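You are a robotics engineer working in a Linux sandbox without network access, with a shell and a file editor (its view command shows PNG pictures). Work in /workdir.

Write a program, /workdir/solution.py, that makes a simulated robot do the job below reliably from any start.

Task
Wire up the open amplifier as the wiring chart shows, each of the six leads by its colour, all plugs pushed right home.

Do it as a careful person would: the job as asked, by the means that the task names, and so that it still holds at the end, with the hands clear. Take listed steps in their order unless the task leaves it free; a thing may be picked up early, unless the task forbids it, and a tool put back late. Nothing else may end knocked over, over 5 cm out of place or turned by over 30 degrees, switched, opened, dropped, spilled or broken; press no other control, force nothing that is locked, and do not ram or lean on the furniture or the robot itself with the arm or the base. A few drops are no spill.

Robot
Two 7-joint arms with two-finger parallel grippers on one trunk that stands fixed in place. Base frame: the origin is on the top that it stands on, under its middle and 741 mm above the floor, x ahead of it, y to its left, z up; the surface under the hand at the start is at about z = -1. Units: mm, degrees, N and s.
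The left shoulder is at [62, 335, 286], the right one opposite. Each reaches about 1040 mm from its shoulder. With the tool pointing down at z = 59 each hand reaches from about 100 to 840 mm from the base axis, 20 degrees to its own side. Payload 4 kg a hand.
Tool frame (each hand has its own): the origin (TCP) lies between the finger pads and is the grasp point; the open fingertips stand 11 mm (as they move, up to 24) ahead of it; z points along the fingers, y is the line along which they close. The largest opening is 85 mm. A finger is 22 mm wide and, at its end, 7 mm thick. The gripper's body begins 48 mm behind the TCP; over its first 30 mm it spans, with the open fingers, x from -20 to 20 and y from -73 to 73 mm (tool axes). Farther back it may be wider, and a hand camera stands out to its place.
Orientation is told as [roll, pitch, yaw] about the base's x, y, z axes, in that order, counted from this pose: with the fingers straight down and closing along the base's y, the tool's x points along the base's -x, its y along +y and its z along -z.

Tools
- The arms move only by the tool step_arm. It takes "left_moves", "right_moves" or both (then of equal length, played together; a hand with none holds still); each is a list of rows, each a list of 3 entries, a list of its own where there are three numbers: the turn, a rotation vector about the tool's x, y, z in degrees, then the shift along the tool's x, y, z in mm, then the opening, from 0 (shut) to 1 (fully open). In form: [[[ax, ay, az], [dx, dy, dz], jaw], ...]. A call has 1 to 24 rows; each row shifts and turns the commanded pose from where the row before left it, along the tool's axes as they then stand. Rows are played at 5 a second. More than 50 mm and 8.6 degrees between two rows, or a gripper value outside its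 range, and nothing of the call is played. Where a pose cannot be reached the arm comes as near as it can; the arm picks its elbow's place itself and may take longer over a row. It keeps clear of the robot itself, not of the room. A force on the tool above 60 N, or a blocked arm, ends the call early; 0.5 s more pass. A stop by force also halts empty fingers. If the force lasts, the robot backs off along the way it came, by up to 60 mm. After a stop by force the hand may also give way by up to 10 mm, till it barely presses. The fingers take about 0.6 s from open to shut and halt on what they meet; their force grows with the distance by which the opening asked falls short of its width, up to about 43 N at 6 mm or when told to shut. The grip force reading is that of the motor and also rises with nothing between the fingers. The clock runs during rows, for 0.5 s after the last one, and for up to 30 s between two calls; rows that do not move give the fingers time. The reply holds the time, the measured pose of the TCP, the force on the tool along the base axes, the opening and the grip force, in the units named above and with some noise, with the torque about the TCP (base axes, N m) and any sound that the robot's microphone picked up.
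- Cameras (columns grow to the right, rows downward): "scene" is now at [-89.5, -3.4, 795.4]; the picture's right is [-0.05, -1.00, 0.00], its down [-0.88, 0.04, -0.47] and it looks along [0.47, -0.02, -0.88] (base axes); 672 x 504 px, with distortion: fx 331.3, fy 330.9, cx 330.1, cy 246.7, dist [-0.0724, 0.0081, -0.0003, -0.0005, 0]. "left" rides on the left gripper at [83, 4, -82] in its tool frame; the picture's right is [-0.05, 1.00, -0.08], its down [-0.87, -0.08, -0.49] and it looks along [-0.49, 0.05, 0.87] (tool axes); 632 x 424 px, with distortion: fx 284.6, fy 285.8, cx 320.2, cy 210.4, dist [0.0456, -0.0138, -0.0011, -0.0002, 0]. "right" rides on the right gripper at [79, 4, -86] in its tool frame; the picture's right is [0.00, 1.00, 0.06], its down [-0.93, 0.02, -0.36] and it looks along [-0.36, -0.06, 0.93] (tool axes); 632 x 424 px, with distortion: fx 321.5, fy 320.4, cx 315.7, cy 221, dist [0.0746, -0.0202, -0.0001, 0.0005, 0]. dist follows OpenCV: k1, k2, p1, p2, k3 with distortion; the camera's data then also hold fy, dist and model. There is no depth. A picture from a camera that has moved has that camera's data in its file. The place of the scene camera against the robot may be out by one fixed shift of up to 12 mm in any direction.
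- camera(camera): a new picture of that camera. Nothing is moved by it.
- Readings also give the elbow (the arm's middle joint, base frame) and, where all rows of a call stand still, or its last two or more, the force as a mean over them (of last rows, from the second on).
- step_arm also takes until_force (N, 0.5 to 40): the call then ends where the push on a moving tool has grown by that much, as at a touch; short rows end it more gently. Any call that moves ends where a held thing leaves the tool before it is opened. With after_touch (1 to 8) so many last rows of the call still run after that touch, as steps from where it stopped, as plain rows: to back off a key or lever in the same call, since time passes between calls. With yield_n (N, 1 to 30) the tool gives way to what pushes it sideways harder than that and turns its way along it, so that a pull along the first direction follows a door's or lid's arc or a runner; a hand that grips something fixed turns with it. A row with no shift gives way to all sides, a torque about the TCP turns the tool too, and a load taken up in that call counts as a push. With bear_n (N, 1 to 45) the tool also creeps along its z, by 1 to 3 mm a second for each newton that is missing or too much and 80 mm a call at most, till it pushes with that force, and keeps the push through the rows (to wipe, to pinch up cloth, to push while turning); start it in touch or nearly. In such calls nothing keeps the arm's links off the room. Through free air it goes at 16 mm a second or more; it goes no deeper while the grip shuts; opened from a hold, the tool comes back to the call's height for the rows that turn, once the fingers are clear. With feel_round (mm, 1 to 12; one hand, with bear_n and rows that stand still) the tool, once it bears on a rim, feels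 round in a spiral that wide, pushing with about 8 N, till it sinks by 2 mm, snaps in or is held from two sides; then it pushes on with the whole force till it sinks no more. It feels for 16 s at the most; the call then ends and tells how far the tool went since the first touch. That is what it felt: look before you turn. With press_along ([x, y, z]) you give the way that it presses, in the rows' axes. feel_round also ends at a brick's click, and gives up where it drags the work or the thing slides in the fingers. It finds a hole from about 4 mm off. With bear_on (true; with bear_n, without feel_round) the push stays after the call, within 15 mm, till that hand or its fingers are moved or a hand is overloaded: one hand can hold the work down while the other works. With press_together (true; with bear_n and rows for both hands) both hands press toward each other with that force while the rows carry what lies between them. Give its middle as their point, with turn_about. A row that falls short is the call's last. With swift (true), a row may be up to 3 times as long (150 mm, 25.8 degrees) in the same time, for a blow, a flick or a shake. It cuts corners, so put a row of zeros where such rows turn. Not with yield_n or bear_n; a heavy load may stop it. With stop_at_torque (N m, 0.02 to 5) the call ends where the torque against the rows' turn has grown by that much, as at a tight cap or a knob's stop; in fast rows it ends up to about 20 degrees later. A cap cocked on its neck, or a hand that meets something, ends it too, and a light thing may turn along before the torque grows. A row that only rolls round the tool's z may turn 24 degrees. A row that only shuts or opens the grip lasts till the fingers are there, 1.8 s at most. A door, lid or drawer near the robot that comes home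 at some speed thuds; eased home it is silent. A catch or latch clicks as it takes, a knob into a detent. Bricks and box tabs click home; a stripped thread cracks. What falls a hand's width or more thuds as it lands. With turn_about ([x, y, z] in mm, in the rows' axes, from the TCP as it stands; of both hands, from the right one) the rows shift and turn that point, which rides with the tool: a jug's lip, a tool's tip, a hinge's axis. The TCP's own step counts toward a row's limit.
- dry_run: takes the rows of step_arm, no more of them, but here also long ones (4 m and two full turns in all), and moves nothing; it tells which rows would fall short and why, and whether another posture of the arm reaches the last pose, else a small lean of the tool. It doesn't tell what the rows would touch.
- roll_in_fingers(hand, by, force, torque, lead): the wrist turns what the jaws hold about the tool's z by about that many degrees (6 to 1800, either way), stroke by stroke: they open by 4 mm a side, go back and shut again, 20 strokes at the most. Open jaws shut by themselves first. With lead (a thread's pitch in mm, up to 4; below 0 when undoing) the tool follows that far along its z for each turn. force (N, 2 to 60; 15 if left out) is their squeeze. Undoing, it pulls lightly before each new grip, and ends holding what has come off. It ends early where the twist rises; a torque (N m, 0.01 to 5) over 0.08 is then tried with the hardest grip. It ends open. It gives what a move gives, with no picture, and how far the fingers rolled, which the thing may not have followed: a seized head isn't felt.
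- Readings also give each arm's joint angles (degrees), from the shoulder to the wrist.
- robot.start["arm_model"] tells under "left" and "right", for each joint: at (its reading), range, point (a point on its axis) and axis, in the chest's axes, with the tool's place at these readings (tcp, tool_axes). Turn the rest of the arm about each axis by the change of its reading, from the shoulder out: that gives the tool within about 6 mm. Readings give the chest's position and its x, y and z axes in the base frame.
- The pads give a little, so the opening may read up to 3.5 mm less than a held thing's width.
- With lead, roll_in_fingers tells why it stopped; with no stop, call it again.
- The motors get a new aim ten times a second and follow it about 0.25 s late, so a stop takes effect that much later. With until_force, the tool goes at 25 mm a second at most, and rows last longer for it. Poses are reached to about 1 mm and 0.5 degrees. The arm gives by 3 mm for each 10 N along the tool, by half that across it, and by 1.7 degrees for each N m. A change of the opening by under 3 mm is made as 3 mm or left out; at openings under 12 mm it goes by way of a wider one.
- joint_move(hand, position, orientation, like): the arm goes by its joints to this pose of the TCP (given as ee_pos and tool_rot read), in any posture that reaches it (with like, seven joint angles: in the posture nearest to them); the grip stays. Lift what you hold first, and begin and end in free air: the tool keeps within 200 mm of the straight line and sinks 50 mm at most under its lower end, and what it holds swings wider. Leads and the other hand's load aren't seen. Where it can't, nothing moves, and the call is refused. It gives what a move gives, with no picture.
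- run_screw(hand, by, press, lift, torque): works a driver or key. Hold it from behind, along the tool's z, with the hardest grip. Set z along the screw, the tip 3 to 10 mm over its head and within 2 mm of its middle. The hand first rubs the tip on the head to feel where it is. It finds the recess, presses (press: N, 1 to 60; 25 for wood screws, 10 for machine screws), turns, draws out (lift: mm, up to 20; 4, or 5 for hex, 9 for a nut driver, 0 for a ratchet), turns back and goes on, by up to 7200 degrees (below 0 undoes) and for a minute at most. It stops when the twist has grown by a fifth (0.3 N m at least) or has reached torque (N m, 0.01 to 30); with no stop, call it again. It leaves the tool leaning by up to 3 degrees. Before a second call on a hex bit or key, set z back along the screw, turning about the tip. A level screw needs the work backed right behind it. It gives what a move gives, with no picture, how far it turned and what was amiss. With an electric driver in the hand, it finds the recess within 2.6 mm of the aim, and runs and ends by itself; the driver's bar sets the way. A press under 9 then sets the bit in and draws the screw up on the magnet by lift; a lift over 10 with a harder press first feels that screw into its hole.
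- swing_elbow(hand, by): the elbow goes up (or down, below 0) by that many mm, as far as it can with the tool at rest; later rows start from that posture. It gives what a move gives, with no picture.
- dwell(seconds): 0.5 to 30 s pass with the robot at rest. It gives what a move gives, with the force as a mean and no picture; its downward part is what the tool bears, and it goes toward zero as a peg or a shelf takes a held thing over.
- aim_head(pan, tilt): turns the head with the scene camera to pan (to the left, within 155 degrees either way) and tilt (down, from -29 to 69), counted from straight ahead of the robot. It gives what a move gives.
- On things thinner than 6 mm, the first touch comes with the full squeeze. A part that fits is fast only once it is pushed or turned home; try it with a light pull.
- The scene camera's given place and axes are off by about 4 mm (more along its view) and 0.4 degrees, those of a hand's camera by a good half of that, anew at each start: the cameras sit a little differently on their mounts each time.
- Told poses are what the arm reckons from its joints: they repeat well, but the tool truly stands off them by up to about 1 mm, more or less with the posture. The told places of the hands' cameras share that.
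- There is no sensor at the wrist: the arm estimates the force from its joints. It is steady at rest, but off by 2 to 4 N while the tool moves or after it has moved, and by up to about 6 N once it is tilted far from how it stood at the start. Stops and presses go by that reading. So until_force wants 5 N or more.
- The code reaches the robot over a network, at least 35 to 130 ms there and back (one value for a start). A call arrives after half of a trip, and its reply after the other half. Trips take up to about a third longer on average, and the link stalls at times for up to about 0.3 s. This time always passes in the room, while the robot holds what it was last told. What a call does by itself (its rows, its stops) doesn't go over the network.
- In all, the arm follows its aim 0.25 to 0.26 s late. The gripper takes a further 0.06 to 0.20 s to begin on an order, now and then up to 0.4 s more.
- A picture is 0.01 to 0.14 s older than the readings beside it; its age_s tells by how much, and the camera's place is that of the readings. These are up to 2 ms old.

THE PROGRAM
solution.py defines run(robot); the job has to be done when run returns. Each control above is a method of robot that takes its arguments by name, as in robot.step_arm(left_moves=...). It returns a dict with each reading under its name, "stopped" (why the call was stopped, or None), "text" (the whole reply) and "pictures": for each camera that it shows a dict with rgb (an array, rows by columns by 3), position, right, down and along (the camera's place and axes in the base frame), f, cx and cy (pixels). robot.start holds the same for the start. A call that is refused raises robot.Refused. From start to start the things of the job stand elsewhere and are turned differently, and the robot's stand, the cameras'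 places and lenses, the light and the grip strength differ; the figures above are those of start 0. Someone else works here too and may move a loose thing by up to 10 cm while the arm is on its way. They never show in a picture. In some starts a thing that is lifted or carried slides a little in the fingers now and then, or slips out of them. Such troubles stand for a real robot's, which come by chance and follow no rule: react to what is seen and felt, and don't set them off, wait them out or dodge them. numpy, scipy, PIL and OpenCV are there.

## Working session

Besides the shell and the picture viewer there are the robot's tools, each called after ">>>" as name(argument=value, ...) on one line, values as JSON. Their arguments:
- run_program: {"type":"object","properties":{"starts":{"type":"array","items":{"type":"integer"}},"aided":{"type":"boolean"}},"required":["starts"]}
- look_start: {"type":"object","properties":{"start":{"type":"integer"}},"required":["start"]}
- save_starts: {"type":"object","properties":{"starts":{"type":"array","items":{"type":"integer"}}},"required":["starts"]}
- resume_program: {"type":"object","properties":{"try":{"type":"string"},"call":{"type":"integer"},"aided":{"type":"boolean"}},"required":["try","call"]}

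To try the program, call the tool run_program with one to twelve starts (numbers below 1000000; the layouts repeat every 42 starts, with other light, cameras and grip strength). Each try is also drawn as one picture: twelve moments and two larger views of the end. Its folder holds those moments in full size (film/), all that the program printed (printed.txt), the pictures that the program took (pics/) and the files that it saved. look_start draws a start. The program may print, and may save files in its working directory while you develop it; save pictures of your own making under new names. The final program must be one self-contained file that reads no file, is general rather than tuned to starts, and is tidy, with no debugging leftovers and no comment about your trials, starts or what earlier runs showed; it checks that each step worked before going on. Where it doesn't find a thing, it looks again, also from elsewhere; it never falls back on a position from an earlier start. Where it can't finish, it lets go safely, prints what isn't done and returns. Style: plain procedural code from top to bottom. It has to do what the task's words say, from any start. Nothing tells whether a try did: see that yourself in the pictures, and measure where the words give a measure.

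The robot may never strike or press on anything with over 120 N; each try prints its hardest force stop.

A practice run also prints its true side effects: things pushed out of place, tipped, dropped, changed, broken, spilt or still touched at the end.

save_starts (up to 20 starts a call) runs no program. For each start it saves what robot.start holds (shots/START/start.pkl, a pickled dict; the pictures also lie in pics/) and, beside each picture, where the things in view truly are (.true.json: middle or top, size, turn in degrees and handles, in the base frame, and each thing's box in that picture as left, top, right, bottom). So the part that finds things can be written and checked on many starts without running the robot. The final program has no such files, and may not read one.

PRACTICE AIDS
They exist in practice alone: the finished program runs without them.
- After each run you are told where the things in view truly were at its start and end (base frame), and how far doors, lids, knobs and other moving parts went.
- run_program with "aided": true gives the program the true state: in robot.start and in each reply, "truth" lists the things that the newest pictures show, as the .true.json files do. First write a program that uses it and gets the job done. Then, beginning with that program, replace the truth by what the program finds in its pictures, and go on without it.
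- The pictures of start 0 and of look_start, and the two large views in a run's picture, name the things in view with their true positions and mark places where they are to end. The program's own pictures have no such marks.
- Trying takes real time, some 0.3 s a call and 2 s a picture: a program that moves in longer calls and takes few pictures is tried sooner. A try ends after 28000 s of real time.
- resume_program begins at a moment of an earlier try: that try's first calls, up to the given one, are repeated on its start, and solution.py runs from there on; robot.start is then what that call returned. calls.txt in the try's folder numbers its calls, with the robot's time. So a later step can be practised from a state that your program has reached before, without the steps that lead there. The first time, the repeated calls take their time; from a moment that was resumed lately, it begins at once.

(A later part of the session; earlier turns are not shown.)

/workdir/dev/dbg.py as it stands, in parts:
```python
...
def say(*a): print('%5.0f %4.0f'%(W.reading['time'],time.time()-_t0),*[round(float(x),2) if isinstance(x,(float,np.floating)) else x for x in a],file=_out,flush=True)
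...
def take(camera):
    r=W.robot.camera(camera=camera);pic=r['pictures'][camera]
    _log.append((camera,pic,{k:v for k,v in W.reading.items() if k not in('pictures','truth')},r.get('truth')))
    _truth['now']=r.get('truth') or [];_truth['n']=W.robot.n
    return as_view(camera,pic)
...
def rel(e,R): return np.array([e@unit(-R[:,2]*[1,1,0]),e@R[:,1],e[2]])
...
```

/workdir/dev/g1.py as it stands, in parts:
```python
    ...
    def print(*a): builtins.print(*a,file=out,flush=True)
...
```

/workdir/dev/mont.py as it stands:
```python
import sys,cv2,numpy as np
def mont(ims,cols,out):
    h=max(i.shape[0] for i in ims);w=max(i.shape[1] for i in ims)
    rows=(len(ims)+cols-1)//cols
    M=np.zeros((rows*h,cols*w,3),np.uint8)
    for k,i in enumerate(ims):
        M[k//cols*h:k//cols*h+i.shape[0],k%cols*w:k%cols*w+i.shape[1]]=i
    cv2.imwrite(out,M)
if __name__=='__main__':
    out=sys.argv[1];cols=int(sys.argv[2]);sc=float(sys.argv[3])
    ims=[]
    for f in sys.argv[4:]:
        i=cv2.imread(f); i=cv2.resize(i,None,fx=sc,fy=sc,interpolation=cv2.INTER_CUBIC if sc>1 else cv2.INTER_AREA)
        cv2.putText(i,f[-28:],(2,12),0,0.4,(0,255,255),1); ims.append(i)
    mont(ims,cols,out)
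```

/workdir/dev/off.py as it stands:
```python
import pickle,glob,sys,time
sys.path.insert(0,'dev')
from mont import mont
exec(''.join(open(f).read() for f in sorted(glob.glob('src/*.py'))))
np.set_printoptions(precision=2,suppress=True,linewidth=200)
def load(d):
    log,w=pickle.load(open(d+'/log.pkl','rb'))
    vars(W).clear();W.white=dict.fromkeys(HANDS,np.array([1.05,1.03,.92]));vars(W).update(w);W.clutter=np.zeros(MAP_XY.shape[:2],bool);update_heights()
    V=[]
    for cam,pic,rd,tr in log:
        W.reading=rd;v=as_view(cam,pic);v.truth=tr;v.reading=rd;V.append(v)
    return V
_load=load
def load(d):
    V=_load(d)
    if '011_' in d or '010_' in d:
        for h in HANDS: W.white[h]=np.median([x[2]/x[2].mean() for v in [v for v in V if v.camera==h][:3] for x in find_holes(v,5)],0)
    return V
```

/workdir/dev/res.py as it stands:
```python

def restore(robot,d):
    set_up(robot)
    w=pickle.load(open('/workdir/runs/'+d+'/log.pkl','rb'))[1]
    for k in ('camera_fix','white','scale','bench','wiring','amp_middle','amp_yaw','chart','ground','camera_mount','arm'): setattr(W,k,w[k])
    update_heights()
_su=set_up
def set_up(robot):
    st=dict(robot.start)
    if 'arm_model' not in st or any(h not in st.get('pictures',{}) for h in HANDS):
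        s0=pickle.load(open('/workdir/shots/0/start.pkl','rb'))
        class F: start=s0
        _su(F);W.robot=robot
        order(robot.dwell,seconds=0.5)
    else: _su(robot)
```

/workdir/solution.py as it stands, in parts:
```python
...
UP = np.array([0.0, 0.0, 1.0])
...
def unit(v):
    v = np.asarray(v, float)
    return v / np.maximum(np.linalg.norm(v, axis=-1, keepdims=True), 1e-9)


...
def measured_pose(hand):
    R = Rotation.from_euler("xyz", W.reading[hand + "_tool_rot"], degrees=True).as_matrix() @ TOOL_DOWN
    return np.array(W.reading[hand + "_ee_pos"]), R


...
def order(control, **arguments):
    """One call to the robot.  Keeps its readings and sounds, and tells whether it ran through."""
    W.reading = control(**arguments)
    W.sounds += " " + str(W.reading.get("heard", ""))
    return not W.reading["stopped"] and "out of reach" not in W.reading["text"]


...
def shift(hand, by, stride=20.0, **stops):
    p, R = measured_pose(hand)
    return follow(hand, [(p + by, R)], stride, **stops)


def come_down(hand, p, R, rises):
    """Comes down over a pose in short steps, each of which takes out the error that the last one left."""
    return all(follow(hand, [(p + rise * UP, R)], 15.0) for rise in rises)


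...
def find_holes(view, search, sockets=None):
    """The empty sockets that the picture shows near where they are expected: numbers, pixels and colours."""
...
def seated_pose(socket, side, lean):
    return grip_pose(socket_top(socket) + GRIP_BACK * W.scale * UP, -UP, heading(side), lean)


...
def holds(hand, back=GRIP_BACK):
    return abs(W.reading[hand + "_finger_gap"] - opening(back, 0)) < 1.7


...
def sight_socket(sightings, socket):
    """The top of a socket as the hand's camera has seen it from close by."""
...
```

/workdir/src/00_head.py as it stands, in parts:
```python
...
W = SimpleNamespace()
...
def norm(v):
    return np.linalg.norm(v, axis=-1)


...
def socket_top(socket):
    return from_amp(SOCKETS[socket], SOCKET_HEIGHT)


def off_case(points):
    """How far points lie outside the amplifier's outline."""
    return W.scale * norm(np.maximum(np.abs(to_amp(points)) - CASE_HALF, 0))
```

```bash
cd /workdir && awk '$1<=1115' runs/017_start6/log.txt | grep -v -E "heard|route sock|no carry|refine" | cut -c1-200 | awk '!($1>430 && $1<560)'
```

```text
   76   57 study True [342.3  43.5] 6.57 -8.05 0.936 [array([ 0.5,  2. , -0.1]), array([0.6, 0.8, 1.8])] {'white': 2, 'yellow': 2, 'red': 2, 'green': 2, 'blue': 2, 'purple': 2}
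   76   59   pick None
   93   72 find yellow True #15 ['[197. 215.  -2.] h-70 t0 s1.80', '[125. 230.  -2.] h-122 t0 s1.79'] [([125.0, 229.0, -3.0], 90), ([197.0, 214.0, -3.0], 90)]
   93   73   pick None
   93   75   move ('right', '[197. 215.  -2.] h-70 t0 s1.80', 'back 12 lean 0 flip -1 cost 3.3', array([226.1, 253.8,  16.2]))
  102   80   REFUSED joint_move it found no way there; nothing moved
  128   96   take_up [-11.8  -0.   18.3] back 12.5 gap 11.9 30.4 tip z 0.73 ([197.0, 214.0, -3.0], 90) call 53
  146  115 find yellow True #18 ['[219. 253.   2.] h-172 t-21 s1.58', '[211. 260.   2.] h151 t21 s1.55'] [([207.0, 263.0, -3.0], 87), ([219.0, 251.0, -1.0], 81)]
  146  117   pick None
  146  119   move ('right', '[211. 260.   2.] h151 t21 s1.55', 'back 39 lean 25 flip 1 cost 5.3', array([223.9, 321.2,  18.7]))
  171  132   take_up FAILED back 39.0 gap 11.9 0.0 tip z 176.64 ([219.0, 251.0, -2.0], 81) call 76
  171  134   pick None
  185  144 find yellow True #22 ['[219. 253.  -0.] h-172 t8 s1.59', '[208. 264.  -2.] h-172 t0 s1.56'] [([207.0, 263.0, -3.0], 87), ([219.0, 251.0, -2.0], 81)]
  185  145   pick None
  185  147   move ('right', '[219. 253.  -0.] h-172 t8 s1.59', 'back 39 lean 0 flip 1 cost 5.5', array([182.8, 201.4,  16.2]))
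  204  162   take_up FAILED back 39.0 gap 11.9 0.1 tip z 164.74 ([219.0, 250.0, -1.0], 80) call 95
  204  163   pick None
  214  169 find yellow True #25 ['[209. 265.  -2.] h-168 t0 s1.63', '[219. 252.  -0.] h-171 t9 s1.60'] [([208.0, 264.0, -3.0], 89), ([219.0, 250.0, -1.0], 80)]
  214  170   pick None
  214  172   move ('left', '[219. 252.  -0.] h-171 t9 s1.60', 'back 39 lean 45 flip -1 cost 5.6', array([166.1, 225.2,  17.1]))
  231  182   take_up FAILED back 39.0 gap 20.9 0.0 tip z 69.71 ([219.0, 250.0, -1.0], 80) call 106
  231  183   pick None
  243  191 find yellow True #28 ['[219. 251.   0.] h-170 t13 s1.66', '[209. 264.  -2.] h-169 t0 s1.64'] [([208.0, 264.0, -3.0], 89), ([219.0, 250.0, -1.0], 80)]
  243  192   pick None
  243  194   move ('right', '[219. 251.   0.] h-170 t13 s1.66', 'back 39 lean 25 flip 1 cost 7.4', array([162.4, 224.1,  18.7]))
  263  206   take_up [28.4 -0.  36.3] back 39.0 gap 2.2 25.6 tip z 10.41 ([218.0, 251.0, -1.0], 81) call 122
  280  222 find yellow True #31 ['[132. 223.  -2.] h177 t0 s1.80', '[175. 285.  -2.] h137 t0 s1.80'] [([175.0, 284.0, -3.0], 90), ([132.0, 222.0, -3.0], 90)]
  280  223   pick ('right', '[132. 223.  -2.] h177 t0 s1.80', 'lean 55 gap 20 cost 4.4 onward 3.6 sock 7')
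  295  233   take_up [ 3.6 -0.  33.8] back 19.3 gap 11.9 31.0 tip z -0.12 ([132.0, 223.0, -3.0], 90) call 142
  307  252     sight #33 [-1.1  0.1 -0. ] [0, 4, 7, 8, 9, 10]
  308  255     sight #34 [-1.1  0.2  0. ] [0, 7, 8, 9]
  313  262     probe 13 [-0.7  1.2  6.6] 1.6 ([359.0, 126.0, 50.0], 1)
  317  269     probe 13 [2.3 0.1 7.4] 0.6 ([357.0, 124.0, 51.0], 3)
  322  275     probe 13 [-3.6  0.6  7.1] 1.1 ([362.0, 126.0, 51.0], 4)
  326  282     probe 13 [5.3 0.3 6.7] 0.7 ([353.0, 124.0, 51.0], 9)
  330  290     probe 13 [-4.7  0.   5.1] -0.9 ([362.0, 125.0, 50.0], 15)
  336  296     bear 19 False peak 18.2 [-6.5 -0.1  2.9] 4.4 ([364.0, 125.0, 48.0], 16)
  343  303     probe 8 [-17.9   0.7  23.5] 2.2 ([364.0, 126.0, 48.0], 16)
  355  319     bear 46 False peak 49.3 [-17.1   1.   21.4] 12.5 ([365.0, 126.0, 46.0], 20)
  362  327     probe 8 [-14.8   0.8  21.1] 1.2 ([363.0, 126.0, 47.0], 15)
  373  348     bear 46 False peak 38.2 [-15.8   1.8  15.1] 9.1 ([368.0, 127.0, 45.0], 34)
  380  357     probe 8 [-18.9   0.7  15.9] 4.3 ([369.0, 127.0, 46.0], 34)
  382  359     bear 46 False peak 7.7 [-15.9   3.3  16.3] 7.7 ([368.0, 128.0, 46.0], 35)
  387  366   STOP step_arm stopped in row 3 (right hand): the held thing left the tool; the commanded pose is now the measured one
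  388  366   PUSH 7 False right probes 5 shoulder 3 lean 55.0 tip -0.12 err (array([10.4, -1.2, 10. ]), 0, 35) call 228
  396  372   no view right [346.8 123.5  -2.1]
  396  372   no view left [346.8 123.5  -2.1]
  396  372   no view right [346.8 123.5  -2.1]
  396  372   no view left [346.8 123.5  -2.1]
  424  394 find yellow True #41 ['[404. 233.  -2.] h128 t0 s1.69'] [([402.0, 234.0, -3.0], 87), ([369.0, 128.0, 46.0], 35)]
  424  395   pick None
  424  396   move None
  424  397   pick None
  561  547   pick ('right', '[ 392. -186.   -2.] h135 t0 s1.75', 'lean 55 gap 20 cost 5.1 onward 3.4 sock 3')
  571  555 find green True #56 ['[ 418. -259.   -2.] h130 t0 s1.80', '[ 393. -188.   -2.] h137 t0 s1.79'] [([390.0, -187.0, -3.0], 90), ([415.0, -257.0, -3.0], 90)]
  571  556   pick ('right', '[ 393. -188.   -2.] h137 t0 s1.79', 'lean 50 gap 20 cost 5.6 onward 3.7 sock 2')
  584  564   take_up [ 4.9 -0.  33.5] back 19.3 gap 11.9 31.1 tip z 0.3 ([390.0, -187.0, -3.0], 90) call 352
  594  582     sight #58 [-0.3  0.8 -0.7] [1, 2, 5, 6, 8, 10, 11]
  595  585     sight #59 [-0.3  0.9 -0.4] [1, 2, 8, 10]
  600  597     probe 13 [0.4 0.1 2.1] 1.0 ([286.0, 46.0, 43.0], 1)
  605  605     bear 19 True peak 17.7 [1.1 0.3 0. ] 4.3 ([286.0, 46.0, 41.0], 1)
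  605  605   PUSH 2 True right probes 1 shoulder 0 lean 50.0 tip 0.3 err (array([ 0.,  0., 16.]), 1, 1) call 368
  626  620 find green True #62 ['[237. -15.   3.] h-84 t27 s1.73'] [([286.0, 46.0, 41.0], 2), ([237.0, -19.0, 3.0], 59)]
  626  620   pick None
  626  620   move None
  626  622   PULL ('right', 2, np.float64(55.0), np.float64(3.7350608250531105))
  634  626     sight #63 [-0.1  0.8 -0.8] [1, 5, 6, 8, 10, 11]
  652  654     sight #64 [-1.3  0.9 -0. ] [0, 1, 2, 3, 5, 6, 8, 10, 11]
  653  657     sight #65 [-1.3  0.7 -0.1] [1, 2, 3, 5, 8, 11]
  658  669     probe 13 [-0.9 -0.2 -1. ] 1.2 ([280.0, -7.0, 40.0], 0)
  660  671     bear 19 True peak 6.1 [-0.8 -0.2 -1. ] 3.9 ([280.0, -7.0, 40.0], 1)
  660  671   PUSH 3 True right probes 1 shoulder 0 lean 50.0 tip 0.3 err (array([-0.2, -1. , 17. ]), 0, 1) call 400
  679  685 find green True #68 ['[ 315. -120.    4.] h-23 t43 s1.41'] [([280.0, -7.0, 40.0], 0), ([316.0, -121.0, 5.0], 50)]
  679  685   pick None
  679  685   move None
  679  686   PULL ('left', 3, np.float64(55.0), np.float64(3.990223076263847))
  695  697     sight #69 [-0.5 -0.8 -0. ] [0, 1, 2, 8, 10, 11]
  716  734     sight #70 [ 0.5 -0.2 -0.1] [1, 2, 3]
  718  737     sight #71 [ 0.6 -0.1 -0.1] [0, 1, 2, 3, 6]
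  722  745     probe 13 [-0.4  0.1 12.9] 0.2 ([286.0, 47.0, 53.0], 7)
  726  753     probe 13 [ 2.5  0.  12.4] -0.8 ([289.0, 49.0, 53.0], 11)
  730  761     probe 13 [-2.4  0.8 11.9] -0.7 ([286.0, 46.0, 53.0], 14)
  735  772     probe 13 [5.8 1.4 0.7] 1.6 ([293.0, 51.0, 42.0], 18)
  740  781     bear 19 False peak 21.5 [ 4.1  1.5 -1. ] 5.9 ([292.0, 50.0, 42.0], 22)
  747  789     probe 8 [-8.2 -0.4 14.2] 0.9 ([289.0, 38.0, 39.0], 110)
  753  793   PUSH 2 False left probes 4 shoulder 1 lean 50.0 tip 0.3 err (array([ 4.3, -8.2, 17. ]), 6, 110) call 459
  761  799   no view left [302.2  60.   -2.1]
  761  799   no view right [302.2  60.   -2.1]
  761  799   no view left [302.2  60.   -2.1]
  761  799   no view right [302.2  60.   -2.1]
  781  814 find green True #76 ['[195.  62.   2.] h-118 t25 s1.68'] [([289.0, 38.0, 39.0], 110), ([194.0, 59.0, 1.0], 66)]
  781  815   pick ('right', '[195.  62.   2.] h-118 t25 s1.68', 'lean 55 gap 20 cost 8.5 onward 4.3 sock 3')
  797  826   take_up [ 2.3 -0.  34. ] back 19.3 gap 11.9 30.3 tip z 7.89 ([194.0, 59.0, 1.0], 66) call 483
  806  844     sight #78 [-0.5  1.  -0.4] [2, 3, 5, 6, 8, 10]
  807  846     sight #79 [-0.7  1.1 -0.2] [1, 2, 3, 5, 8, 10]
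  812  854     probe 13 [-0.3  0.5 11.7] 0.7 ([280.0, -7.0, 53.0], 2)
  816  863     probe 13 [ 2.4  0.2 11.8] 1.1 ([279.0, -4.0, 53.0], 2)
  820  874     probe 13 [-1.4 -0.1  1.2] -3.8 ([281.0, -8.0, 42.0], 2)
  825  882     bear 19 True peak 15.0 [-1.2 -0.2 -0.9] 0.4 ([281.0, -8.0, 40.0], 2)
  825  882   PUSH 3 True right probes 3 shoulder 0 lean 55.0 tip 7.89 err (array([ 1.4, -0.4, 17. ]), 3, 2) call 507
  848  900 find green True #83 ['[239. -38.   0.] h-88 t11 s1.60'] [([239.0, -43.0, -3.0], 92), ([281.0, -8.0, 41.0], 2)]
  848  900   pick None
  848  901   move None
  848  902   PULL ('left', 3, np.float64(55.0), np.float64(8.621342821127936))
  867  914     sight #84 [ 0.2 -0.8 -0.1] [0, 1, 5, 10]
  883  954     sight #85 [-0.1 -1.2  0.3] [3, 5, 8, 10]
  884  957     sight #86 [-0.1 -1.3  0.4] [8, 10]
  889  972     probe 13 [-0.2 -0.4 -0.7] 0.3 ([280.0, -8.0, 40.0], 1)
  891  977     bear 19 True peak 3.5 [-0.2 -0.4 -0.7] 1.7 ([280.0, -8.0, 40.0], 1)
  891  977   PUSH 3 True left probes 1 shoulder 0 lean 55.0 tip 7.89 err (array([ 0., -0., 17.]), 1, 1) call 542
  904  989   no view left [240.  -18.   -2.1]
  904  989   no view left [240.  -18.   -2.1]
  904  989 find green True #88 ['[242. -15.  -2.] h-126 t0 s1.54'] [([239.0, -15.0, 0.0], 67), ([280.0, -8.0, 40.0], 1)]
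  904  989   pick None
  904  990   move None
  904  991   PULL ('right', 3, np.float64(55.0), np.float64(8.545365891620536))
  929 1005     sight #89 [ 0.3  1.1 -0.8] [2, 5, 6, 10]
  948 1038     sight #90 [ 0.8  0.6 -0.6] [1, 2, 3, 5, 8]
  948 1040     sight #91 [ 0.6  0.8 -0.2] [1, 2, 3, 5, 8]
  954 1051     probe 13 [ 0.   0.1 -0.6] 2.6 ([286.0, 46.0, 40.0], 0)
  956 1053     bear 19 True peak 6.7 [ 0.1  0.1 -0.7] 4.4 ([286.0, 46.0, 40.0], 0)
  956 1053   PUSH 2 True right probes 1 shoulder 0 lean 55.0 tip 7.89 err (array([-0.5, -0.9, 17. ]), 1, 0) call 572
  976 1069 find green True #94 ['[233.  53.  -0.] h-84 t-9 s1.76'] [([233.0, 50.0, -3.0], 90), ([286.0, 46.0, 40.0], 0)]
  976 1069   pick None
  976 1069   move None
  976 1071   PULL ('right', 2, np.float64(55.0), np.float64(8.191518032502625))
  985 1077     sight #95 [-0.6  0.7 -0.3] [0, 1, 3, 5, 6, 8, 10, 11]
  997 1123   STOP step_arm stopped in row 8 (right hand): the held thing left the tool; the commanded pose is now the measured one
 1003 1124   dry right hand would fall short: row 3 (row 3: joint 6 at its end (1 is at the shoulder); short by 63.0 mm and 0.0 degrees; no clear posture reaches the last pose from here; 
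 1003 1124   dry right hand would fall short: row 3 (row 3: joint 6 at its end (1 is at the shoulder); short by 15.0 mm and 0.0 degrees; no clear posture reaches the last pose from here; 
 1009 1129   no view right [279.   60.6  -2.1]
 1009 1129   no view left [279.   60.6  -2.1]
 1009 1129   no view right [279.   60.6  -2.1]
 1009 1129   no view left [279.   60.6  -2.1]
 1035 1152 find green False #102 [] [([264.0, 25.0, 25.0], 82), ([316.0, -52.0, 31.0], 99)]
 1035 1153   pick ('left', '[424. 260.  -2.] h-97 t0 s1.80', 'lean 50 gap 20 cost 2.2 onward 0.6 sock 5')
 1042 1158 find blue True #104 ['[437. 221.  -2.] h-114 t0 s1.80', '[424. 262.  -2.] h-101 t0 s1.80'] [([436.0, 221.0, -3.0], 90), ([423.0, 261.0, -3.0], 89)]
 1042 1159   pick ('left', '[424. 262.  -2.] h-101 t0 s1.80', 'lean 50 gap 20 cost 2.2 onward 0.6 sock 5')
 1064 1174   take_up [ 4.5  0.  32.9] back 19.3 gap 11.9 30.6 tip z 0.2 ([424.0, 261.0, -3.0], 88) call 628
 1074 1192     sight #106 [ 0.1 -1.3 -0. ] [1, 6, 8, 10, 11]
 1076 1196     sight #107 [-0.1 -1.4  0.1] [3, 6, 10, 11]
 1080 1206     probe 13 [ 0.9 -0.4  6.4] 1.1 ([296.0, -46.0, 49.0], 3)
 1085 1214     probe 13 [ 2.3 -0.2  7.9] 0.8 ([296.0, -48.0, 51.0], 3)
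 1089 1223     probe 13 [-1.7  0.1  8.4] 0.8 ([296.0, -43.0, 51.0], 4)
 1093 1231     probe 13 [4.6 0.7 8.6] 0.9 ([294.0, -49.0, 51.0], 3)
 1097 1240     probe 13 [-3.6 -0.   8.4] -0.1 ([297.0, -41.0, 51.0], 3)
 1102 1249     probe 13 [-0.1  1.4  7.8] -1.7 ([295.0, -45.0, 51.0], 3)
 1106 1258     probe 13 [ 1.2 -1.4  7. ] 0.9 ([297.0, -46.0, 50.0], 4)
 1107 1260   PUSH 5 False left probes 7 shoulder 0 lean 50.0 tip 0.2 err (array([ 2.5,  2.6, -8. ]), 1, 4) call 663
```

View /workdir/runs/017_start6/film.png

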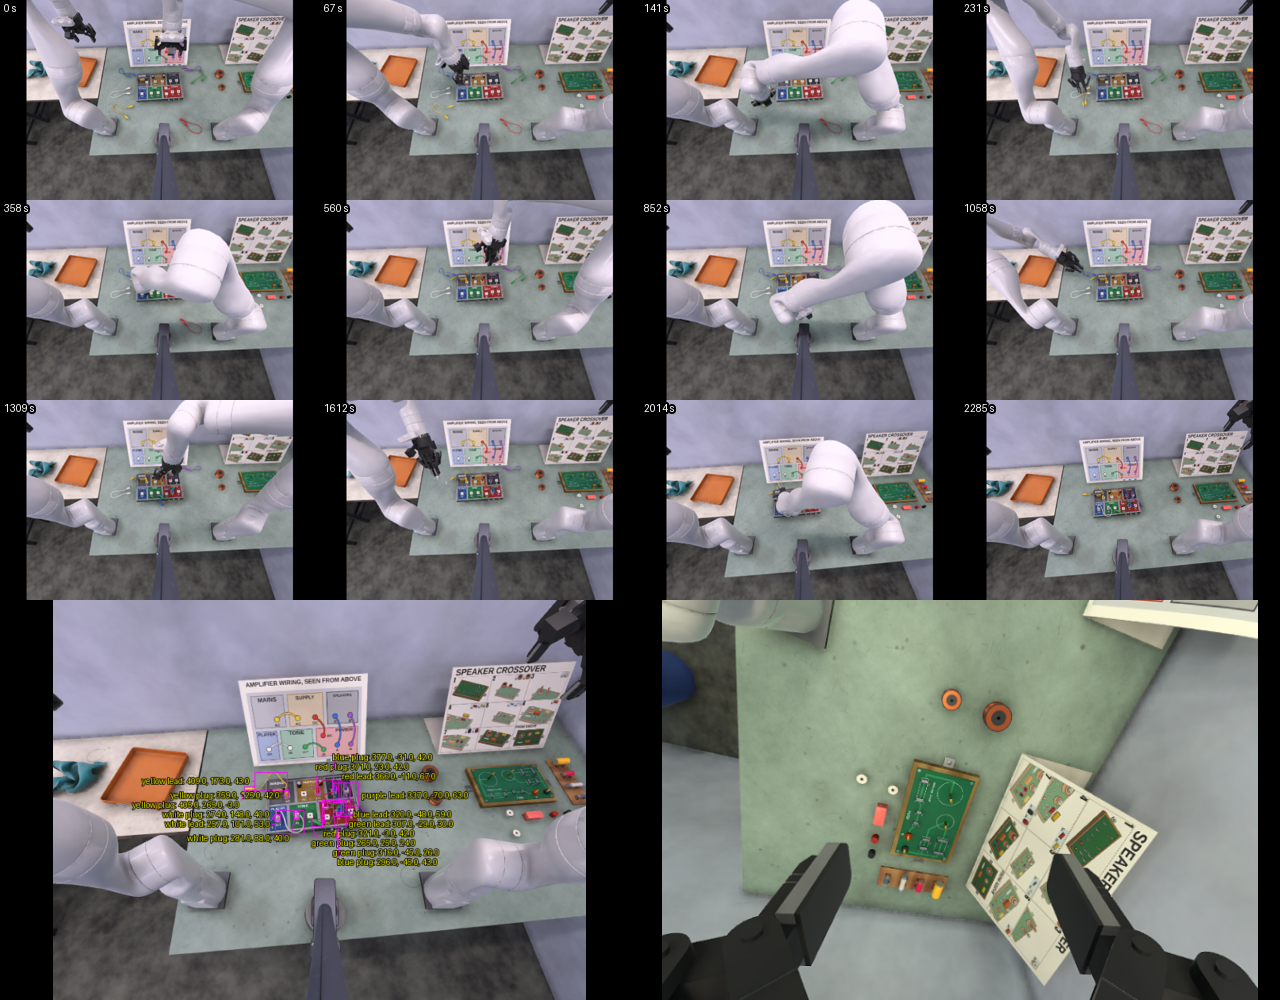

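```bash
cd /workdir && cat > dev/t12.py <<'E'
exec(open('dev/off.py').read())
import re
for d in sys.argv[1:]:
    log,w=pickle.load(open(d+'/log.pkl','rb'));vars(W).update(w)
    for l in open(d+'/log.txt'):
        m=re.search(r'route sock (\d+) side (\S+) way (\S+ \S+)',l)
        if m: s=int(m.group(1));way=m.group(3);side=int(m.group(2));cost=l.split()[-1]
        m=re.search(r'sight #(\d+)',l)
        if m: n=int(m.group(1))
        if 'PUSH' in l and 'True' in l and 'False' not in way:
            c=[c for c,p in W.wiring.items() if s in p][0]
            if c=='purple': continue
            o=[]
            for i in (n,n+1):
                t=max((t for t in log[i][3] if t['name']==c+' plug'),key=lambda t:norm((t['centre']-socket_top(s))[:2]),default=None)
                if t is None: o.append('?');continue
                e=t['centre']-socket_top(s);o.append('dir %4d r %3d z %3d off %3d tilt %d'%(np.degrees(np.arctan2(e[1],e[0])),norm(e[:2])/W.scale,t['centre'][2]-W.bench,off_case(t['centre']),t['tilt']))
            print(d[-2:],'#%3d'%n,'s%2d'%s,l.split()[5][0],'side %4d'%side,'way %12s'%way,'c',cost,'|',' | '.join(o))
E
python dev/t12.py runs/017_start?
```

```text
t0 # 28 s 7 l side -140 way   (119, 270) c 3.0 | dir  109 r 111 z   9 off  27 tilt 67 | dir  109 r 109 z   8 off  26 tilt 75
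t0 # 34 s 7 l side -140 way   (119, 270) c 7.0 | dir  113 r 127 z   9 off  39 tilt 72 | dir  112 r 127 z   7 off  39 tilt 79
t0 # 53 s 4 l side  -90 way   (156, 270) c 0.9 | dir  151 r 104 z  11 off  18 tilt 60 | dir  151 r 104 z  11 off  18 tilt 61
t0 # 68 s 2 r side  100 way  (-144, 270) c 4.7 | dir -140 r 135 z   8 off  55 tilt 69 | dir -142 r 135 z   8 off  58 tilt 69
t0 # 81 s 5 l side  -19 way  (-144, 270) c 4.2 | dir -152 r  84 z   6 off  27 tilt 89 | dir -152 r  84 z   5 off  27 tilt 90
t0 # 87 s10 r side  -30 way  (-131, 270) c 5.1 | dir -132 r 141 z  12 off  34 tilt 54 | dir -130 r 139 z  12 off  35 tilt 54
t0 #100 s 0 r side  180 way    (48, 270) c 5.4 | dir   37 r 119 z  11 off  39 tilt 61 | dir   37 r 119 z  11 off  39 tilt 61
t1 # 51 s 4 r side   90 way  (-156, 283) c 1.6 | dir -145 r 135 z  14 off  38 tilt 53 | dir -146 r 135 z  14 off  40 tilt 54
t1 # 64 s 2 r side  100 way  (-144, 283) c 1.0 | dir -130 r 136 z  11 off  48 tilt 63 | dir -133 r 140 z  12 off  56 tilt 62
t1 # 77 s10 l side   90 way  (-108, 283) c 5.4 | dir -128 r 145 z  13 off  37 tilt 55 | dir -129 r 161 z  12 off  48 tilt 61
t1 # 92 s 1 l side   70 way  (-144, 283) c 3.9 | dir -147 r 137 z   7 off  77 tilt 83 | dir -146 r 138 z   6 off  77 tilt 90
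t1 #118 s 8 r side  180 way    (84, 283) c 13.0 | dir   79 r 159 z  12 off  23 tilt 59 | dir   78 r 162 z  12 off  25 tilt 59
t2 # 17 s 7 l side -130 way   (119, 277) c 0.6 | dir  106 r 121 z  10 off  44 tilt 66 | dir  105 r 119 z   9 off  43 tilt 75
t2 # 43 s 4 l side  -19 way   (144, 277) c 6.6 | dir  134 r 140 z  14 off  18 tilt 52 | dir  137 r 149 z  10 off  30 tilt 63
t2 # 57 s 2 r side   90 way  (-144, 277) c 2.7 | dir -137 r 124 z   9 off  53 tilt 67 | dir -141 r 131 z   9 off  63 tilt 69
t2 # 69 s 5 l side  -10 way  (-167, 277) c 5.9 | dir  178 r 125 z   9 off  84 tilt 74 | dir  178 r 125 z   7 off  84 tilt 83
t2 # 85 s 1 r side  -10 way   (144, 277) c 4.1 | dir  152 r 127 z   8 off  69 tilt 75 | dir  152 r 125 z   6 off  67 tilt 90
t3 # 57 s 4 r side   29 way   (144, 268) c 1.2 | dir  160 r 120 z  11 off  40 tilt 60 | dir  159 r 126 z  10 off  46 tilt 63
t3 # 70 s 3 r side  100 way  (-132, 268) c 5.0 | dir -123 r 114 z  11 off  18 tilt 61 | dir -123 r 115 z  11 off  19 tilt 61
t3 # 76 s 3 r side  130 way   (-96, 268) c 5.6 | dir  -92 r 137 z  11 off  23 tilt 62 | dir  -94 r 140 z  10 off  27 tilt 65
t3 # 90 s 5 l side  -19 way  (-156, 268) c 4.9 | dir -175 r 118 z   7 off  71 tilt 81 | dir -176 r 118 z   5 off  72 tilt 90
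t3 #108 s 0 l side   50 way   (180, 268) c 5.0 | dir -168 r 152 z   5 off 101 tilt 90 | dir -166 r 151 z   5 off  98 tilt 90
t3 #177 s 8 l side   29 way    (84, 268) c 11.4 | dir   91 r 155 z  10 off  19 tilt 63 | dir   91 r 155 z  10 off  19 tilt 63
t4 # 20 s 7 l side -140 way   (119, 251) c 2.3 | dir  105 r 123 z  10 off  40 tilt 63 | dir  104 r 121 z   9 off  39 tilt 73
t4 # 35 s 4 l side  -90 way   (156, 251) c 4.0 | dir  148 r 128 z  12 off  33 tilt 56 | dir  149 r 129 z  11 off  35 tilt 57
t4 # 47 s 2 r side  110 way  (-144, 251) c 2.6 | dir -139 r 105 z  13 off  30 tilt 55 | dir -139 r 104 z  13 off  30 tilt 55
t4 # 68 s 5 l side  -19 way  (-144, 251) c 4.7 | dir -162 r  79 z   8 off  28 tilt 78 | dir -163 r  77 z   6 off  27 tilt 90
t4 # 74 s 5 l side  -19 way  (-108, 251) c 5.6 | dir -120 r  96 z   6 off  12 tilt 90 | dir -120 r  96 z   6 off  12 tilt 90
t4 # 80 s10 r side  -30 way  (-108, 251) c 5.3 | dir -105 r 119 z   9 off  36 tilt 71 | dir -105 r 120 z   8 off  37 tilt 75
t4 # 92 s 1 l side  -10 way   (156, 251) c 5.1 | dir  146 r 158 z   8 off  85 tilt 69 | dir  147 r 159 z   8 off  87 tilt 70
t5 # 29 s 7 l side -149 way    (96, 278) c 1.8 | dir  101 r 153 z  10 off  77 tilt 63 | dir   99 r 159 z  10 off  84 tilt 66
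t5 # 44 s 4 r side  -80 way   (156, 278) c 1.3 | dir  153 r 149 z   9 off  63 tilt 74 | dir  152 r 155 z   6 off  67 tilt 87
t5 # 57 s 2 r side  100 way  (-144, 278) c 3.2 | dir -129 r 136 z  13 off  38 tilt 57 | dir -130 r 134 z  14 off  37 tilt 55
t5 # 70 s 5 l side  -19 way  (-156, 278) c 4.6 | dir -176 r 113 z   8 off  71 tilt 75 | dir -177 r 113 z   6 off  71 tilt 87
t5 # 92 s 1 l side   70 way   (168, 278) c 4.2 | dir  177 r 146 z   6 off 106 tilt 90 | dir -178 r 154 z   6 off 114 tilt 90
t6 # 46 s 4 l side    0 way   (156, 248) c 1.4 | dir  162 r 168 z   9 off  71 tilt 63 | dir  161 r 168 z   8 off  71 tilt 70
t6 # 59 s 2 r side  110 way  (-132, 248) c 3.7 | dir -126 r  86 z  10 off  13 tilt 61 | dir -126 r  86 z  11 off  13 tilt 59
t6 # 65 s 3 r side  170 way   (-84, 248) c 3.4 | dir  -72 r 127 z  14 off  10 tilt 48 | dir  -72 r 127 z  13 off  10 tilt 50
t6 # 79 s 3 r side  119 way  (-120, 248) c 5.7 | dir -139 r  58 z   5 off  14 tilt 90 | dir -139 r  58 z   5 off  14 tilt 92
t6 # 86 s 3 l side  -90 way   (132, 248) c 5.5 | dir -169 r  45 z   9 off  11 tilt 65 | dir -169 r  44 z   8 off  10 tilt 67
t6 # 91 s 2 r side   59 way   (156, 248) c 5.9 | dir  177 r  54 z   7 off   8 tilt 76 | dir  175 r  56 z   5 off   9 tilt 90
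t6 #117 s 5 l side -140 way   (-59, 248) c 1.8 | dir  -46 r 103 z  12 off  10 tilt 50 | dir  -47 r 101 z  12 off   9 tilt 50
t6 #123 s 5 r side  -80 way   (144, 248) c 2.2 | dir  142 r 108 z   5 off  30 tilt 90 | dir  141 r 109 z   5 off  31 tilt 90
t6 #133 s10 r side  -30 way  (-108, 248) c 4.3 | dir -103 r  91 z   5 off   7 tilt 90 | dir -103 r  92 z   5 off   8 tilt 90
t6 #139 s 5 l side  -19 way  (-144, 248) c 5.2 | dir -147 r 142 z   5 off  78 tilt 90 | dir -153 r 154 z   8 off  94 tilt 73
t6 #151 s 1 l side   29 way   (156, 248) c 1.4 | dir -175 r 124 z   8 off  74 tilt 69 | dir -176 r 126 z   7 off  76 tilt 77
t6 #186 s 7 r side -160 way    (72, 248) c 7.4 | dir   60 r 117 z   5 off  18 tilt 90 | dir   59 r 118 z   5 off  18 tilt 90
t6 #192 s 7 l side -140 way   (108, 248) c 7.5 | dir   99 r 117 z   5 off  40 tilt 89 | dir   98 r 118 z   5 off  40 tilt 89
t7 # 23 s 7 l side -140 way    (59, 192) c 3.9 | dir   39 r 124 z   7 off  23 tilt 77 | dir   38 r 122 z   5 off  23 tilt 90
t7 # 41 s 4 r side   40 way  (-144, 261) c 2.8 | dir -128 r 143 z  10 off  19 tilt 61 | dir -128 r 143 z  10 off  19 tilt 61
t7 # 60 s 3 r side   90 way  (-120, 192) c 7.5 | dir  -93 r 146 z  10 off  30 tilt 62 | dir  -93 r 146 z   8 off  31 tilt 68
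t7 # 75 s10 l side  -40 way  (-108, 261) c 6.2 | dir -102 r 101 z  11 off  19 tilt 59 | dir -102 r 101 z  11 off  19 tilt 59
t7 #105 s 0 r side  180 way    (48, 261) c 7.7 | dir   40 r 147 z   9 off  48 tilt 66 | dir   42 r 154 z   9 off  56 tilt 65
```

```bash
cd /workdir && grep -n "feel_round\|yield_n\|bear_n" -r dev/*.py src_v1/*.py runs/*/solution.py | cut -c1-220 | awk -F: '!s[$3]++' | head; ls runs | cut -c1-3 | uniq -c | tr '\n' ' '; grep -l "feel" runs/*/printed.txt runs/*/log.txt | head
```

```text
dev/e2.py:32:    step(robot,h,[[Z,Z,0]]*3,bear_n=30,feel_round=4,press_along=(R2.T@-UP).tolist()); show(h,'feel')
      1 002       1 003       1 004       1 005       1 006       1 007       1 008       1 009       3 010      12 011       2 012       1 013       1 014       1 015       1 016       8 017 runs/004_start0/printed.txt
runs/005_start0/printed.txt
```

```bash
cd /workdir && grep -B2 -A6 "feel" runs/004_start0/printed.txt | cut -c1-500 | tail -14;  grep -B2 -A6 "feel" runs/005_start0/printed.txt | cut -c1-500 | tail -14
```

```text
    {'name': 'green plug', 'centre': [271.0, -236.0, 5.0], 'size': [13.0, 13.0, 47.0], 'yaw': -37.0, 'tilt': 90, 'foot_top_z': [-2.0, 13.0]}
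    {'name': 'green plug', 'centre': [341.0, -173.0, 5.0], 'size': [13.0, 13.0, 47.0], 'yaw': 20.0, 'tilt': 90, 'foot_top_z': [-1.0, 12.0]}
feel t 82.5 [259.8, -10.6, 130.3] [0.2, -32.6, 63.3] F [-1.7, 0.7, -0.6] gap 0.0 34.5 ['right hand out of reach, approached as far as the arm can: row 1, 2, 3 (row 1: joint 4 at its end (1 is at the shoulder); short by 0.0 mm and 0.0 degrees)']
    {'name': 'green lead', 'centre': [308.0, -272.0, 2.0], 'corners': [[248.0, -268.0, 4.0], [295.0, -311.0, 0.0], [340.0, -279.0, 0.0], [345.0, -195.0, 5.0]], 'top_z': 5.0}
    {'name': 'green plug', 'centre': [271.0, -236.0, 5.0], 'size': [13.0, 13.0, 47.0], 'yaw': -37.0, 'tilt': 90, 'foot_top_z': [-2.0, 13.0]}
    {'name': 'green plug', 'centre': [341.0, -173.0, 5.0], 'size': [13.0, 13.0, 47.0], 'yaw': 20.0, 'tilt': 90, 'foot_top_z': [-1.0, 12.0]}
62.451194763183594
    {'name': 'green plug', 'centre': [232.0, 9.0, 6.0], 'size': [13.0, 13.0, 47.0], 'yaw': -20.0, 'tilt': 89, 'foot_top_z': [-4.0, 15.0]}
    {'name': 'green plug', 'centre': [279.0, -3.0, 58.0], 'size': [13.0, 13.0, 47.0], 'yaw': -7.0, 'tilt': 1, 'foot_top_z': [35.0, 82.0]}
feel t 46.6 [259.0, -2.8, 68.4] [0.0, -49.1, 0.8] F [-0.2, 0.1, -0.2] gap 13.1 43.2 ['the right tool went since the first touch: [-0.8, -0.7, -11.1]', 'heard: snap', 'stopped in row 3 (right hand): it sank and bears again, or is held from two sides; the commanded pose is now the measured one']
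    {'name': 'green plug', 'centre': [232.0, 9.0, 5.0], 'size': [13.0, 13.0, 47.0], 'yaw': -20.0, 'tilt': 90, 'foot_top_z': [-4.0, 15.0]}
    {'name': 'green plug', 'centre': [279.0, -3.0, 53.0], 'size': [13.0, 13.0, 47.0], 'yaw': -7.0, 'tilt': 0, 'foot_top_z': [30.0, 77.0]}
71.05436420440674
```

```bash
cd /workdir && awk '$2>300 && $2<314' runs/017_start6/calls.txt; grep -E "^  295|^  30[0-9]" runs/017_start6/log.txt | cut -c1-150; cat > dev/x2.py <<'E'

def _run(robot):
    restore(robot,'017_start6');h='right';W.gap[h]=0;_truth['c']='yellow'
    face=np.array([3.6,0,33.8]);R=measured_pose(h)[1]
    side=np.radians(10*round(np.degrees(np.arctan2(-R[1,2],-R[0,2]))/10));R=seated_pose(7,side,55.)[1]
    v=take(h);top=sight_socket([(v,find_holes(v,7))],7);pin=9*W.scale;toward=unit(-R[:,2]*[1,1,0])
    def T(s):
        p,Q=measured_pose(h);t=[t for t in W.reading['truth'] if t['name']=='yellow plug' and t['centre'][2]>30]
        say(s,rel(p+Q@face-top,R),rel(np.array(W.reading[h+'_contact_force']),R),[(x['centre'],x['tilt']) for x in t],W.reading['stopped'])
    for a,b in ((0,0),(2.5,0),(-2.5,0),(0,-1.5),(0,3),(0,0),(4,0),(-4,0)):
        home=top+a*toward+b*R[:,1]-R@face
        come_down(h,home,R,(pin+8,pin+3));T('above %.1f %.1f'%(a,b))
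        order(W.robot.step_arm,**{h+'_moves':[[[0,0,0],[0,0,0],0]]*3},bear_n=10,feel_round=5,press_along=(-UP@R).tolist());T('   feel')
        shift(h,14*UP,3.);T('   out')
        if not holds(h): break
E
cat src/*.py dev/dbg.py dev/res.py dev/x2.py > solution.py
```

```text
143 300.9 s step_arm
144 306.9 s step_arm
145 307.0 s camera
146 308.5 s step_arm
147 308.6 s camera
148 309.4 s step_arm
149 310.2 s step_arm
150 311.0 s step_arm
151 313.0 s step_arm
152 313.8 s step_arm
  295  233   take_up [ 3.6 -0.  33.8] back 19.3 gap 11.9 31.0 tip z -0.12 ([132.0, 223.0, -3.0], 90) call 142
  295  233   route sock 7 side -170 way (84, 248) [ 76.  43.   0. 109.  71.  33.  51.] 3.6
  307  252     sight #33 [-1.1  0.1 -0. ] [0, 4, 7, 8, 9, 10]
  308  255     sight #34 [-1.1  0.2  0. ] [0, 7, 8, 9]
```

>>> resume_program(try="017_start6", call=147, aided=true)

```text
start 6: the program ran to its end; ended at 432 s after 34 calls; force stops 4, the hardest at 77 N; side effects: wa yellow b is still touched; wa yellow lead is still touched; picture: runs/018_start6/film.png
truly, at the start (base frame, mm): yellow lead middle [180.0, 288.0, -7.0]; yellow plug middle [125.0, 229.0, -3.0], turned -25.0 degrees; yellow plug middle [197.0, 214.0, -3.0], turned -162.0 degrees; red lead middle [82.0, -178.0, -6.0]; red plug middle [101.0, -125.0, -3.0], turned -51.0 degrees; red plug middle [126.0, -105.0, -3.0], turned 153.0 degrees; white lead middle [285.0, 315.0, -7.0]; white plug middle [288.0, 239.0, -3.0], turned 144.0 degrees; white plug middle [326.0, 248.0, -3.0], turned 177.0 degrees; green lead middle [456.0, -250.0, -5.0]; green plug middle [390.0, -187.0, -3.0], turned 49.0 degrees; green plug middle [415.0, -257.0, -3.0], turned 41.0 degrees; blue lead middle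 [455.0, 303.0, -6.0]; blue plug middle [436.0, 221.0, -3.0], turned -23.0 degrees; blue plug middle [423.0, 261.0, -3.0], turned 176.0 degrees; purple lead middle [506.0, -208.0, -5.0]
truly, at the end (base frame, mm): yellow lead middle [384.0, 150.0, 64.0]; yellow plug middle [396.0, 233.0, 3.0], turned 95.0 degrees; yellow plug middle [359.0, 122.0, 61.0], turned -43.0 degrees; red lead middle [82.0, -178.0, -6.0]; red plug middle [101.0, -125.0, -3.0], turned -51.0 degrees; red plug middle [126.0, -105.0, -3.0], turned 153.0 degrees; white lead middle [285.0, 315.0, -6.0]; white plug middle [288.0, 239.0, -3.0], turned 169.0 degrees; white plug middle [326.0, 248.0, -3.0], turned 59.0 degrees; blue lead middle [455.0, 303.0, -6.0]; blue plug middle [436.0, 221.0, -3.0], turned -23.0 degrees; blue plug middle [423.0, 261.0, -3.0], turned 176.0 degrees; open amplifier middle [338.0, 42.0, 20.0], turned -84.0 degrees; wiring chart middle [614.0, 63.0, 122.0], turned -85.0 degrees
```

```bash
cd /workdir && grep -v STOP runs/018_start6/log.txt | cut -c1-200
```

```text
  309  195     sight #0 [-1.   0.6  0.2] [0, 7, 8, 9]
  311  198 above 0.0 0.0 [-0.4 -0.2 11.4] [-0.9 -0.2 -0.1] [([360.0, 125.0, 55.0], 1)] None
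  329  224    feel [ 2.2 -0.6  2.2] [-5.  -1.1  7.1] [([358.0, 124.0, 47.0], 5)] None
  330  227    out [ 6.3  0.6 11.5] [-1.3  1.1  0.1] [([354.0, 125.0, 56.0], 10)] None
  332  229 above 2.5 0.0 [ 2.5 -0.6 10.6] [-1.1  0.  -0.2] [([359.0, 124.0, 55.0], 10)] None
  349  257    feel [ 6.2 -1.2  0.6] [-2.8  1.3 11.5] [([355.0, 123.0, 47.0], 17)] None
  351  260    out [ 7.6 -5.   8.3] [-1.2  0.6  0.9] [([354.0, 119.0, 55.0], 16)] None
  353  263 above -2.5 0.0 [-2.6 -0.7 10.9] [-0.4 -0.1  0.2] [([364.0, 125.0, 57.0], 15)] None
  365  282    feel [-2.2  2.3 -4.8] [ 0.1 -0.2  0.3] [([364.0, 128.0, 44.0], 31)] stopped in row 3 (right hand): the force on the tool passed its limit at 60 N (the readings are from after the stop); 
  366  285    out [-2.8  1.6  9.1] [-1.   0.2  0.3] [([365.0, 127.0, 58.0], 31)] None
  368  287 above 0.0 -1.5 [ 0.5 -2.2 11.6] [-0.8 -0.3 -0.2] [([363.0, 123.0, 61.0], 31)] None
  378  303    feel [ 0.6  3.7 -5.3] [1.  1.  3.9] [([362.0, 129.0, 46.0], 43)] stopped in row 3 (right hand): the force on the tool passed its limit at 77 N (the readings are from after the stop); the
  379  306    out [0.1 3.9 6.7] [-0.9 -1.8 -0.9] [([362.0, 129.0, 58.0], 43)] None
  381  308 above 0.0 3.0 [-0.   3.1 11.9] [-1.4 -0.9 -1. ] [([363.0, 128.0, 63.0], 44)] None
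  383  312    feel [ 0.   2.7 -6.9] [ 1.4 -0.4  3. ] [([362.0, 128.0, 44.0], 43)] stopped in row 3 (right hand): the force on the tool passed its limit at 60 N (the readings are from after the stop); 
  384  315    out [0.3 4.4 7.1] [-0.7 -0.3 -0.1] [([362.0, 129.0, 58.0], 44)] None
  386  317 above 0.0 0.0 [-0.2  0.4 12. ] [-1.   0.1 -0.3] [([363.0, 126.0, 63.0], 44)] None
  397  334    feel [ 3.1  0.9 -9.2] [-1.3  0.6 -0.5] [([360.0, 126.0, 43.0], 56)] stopped in row 3 (right hand): the force on the tool passed its limit at 60 N (the readings are from after the stop); 
  399  337    out [2.5 1.  4.9] [-0.8  0.6 -0.1] [([361.0, 126.0, 57.0], 56)] None
  400  339 above 4.0 0.0 [ 3.7 -0.2 11.3] [-0.6  0.8 -0.6] [([360.0, 125.0, 63.0], 56)] None
  416  363    feel [ 16.   10.2 -20.8] [-1.  -0.1 -0.4] [([346.0, 132.0, 38.0], 98)] stopped in row 3 (right hand): it sank and bears again, or is held from two sides; the commanded pose is now the me
  417  366    out [16.   9.9 -7.1] [-0.4  0.7 -0.7] [([346.0, 132.0, 51.0], 98)] None
  419  370 above -4.0 0.0 [-4.4 -0.5 11. ] [-2.  -1.5 -1.4] [([369.0, 126.0, 69.0], 95)] None
  431  390    feel [  7.   -3.6 -11.8] [ 1.5 -0.1  1.3] [([358.0, 121.0, 47.0], 97)] stopped in row 3 (right hand): it sank and bears again, or is held from two sides; the commanded pose is now the me
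  432  392    out [ 6.3 -3.   2.3] [0.2 0.3 0.4] [([359.0, 122.0, 61.0], 97)] None
  432  392 END {}
```

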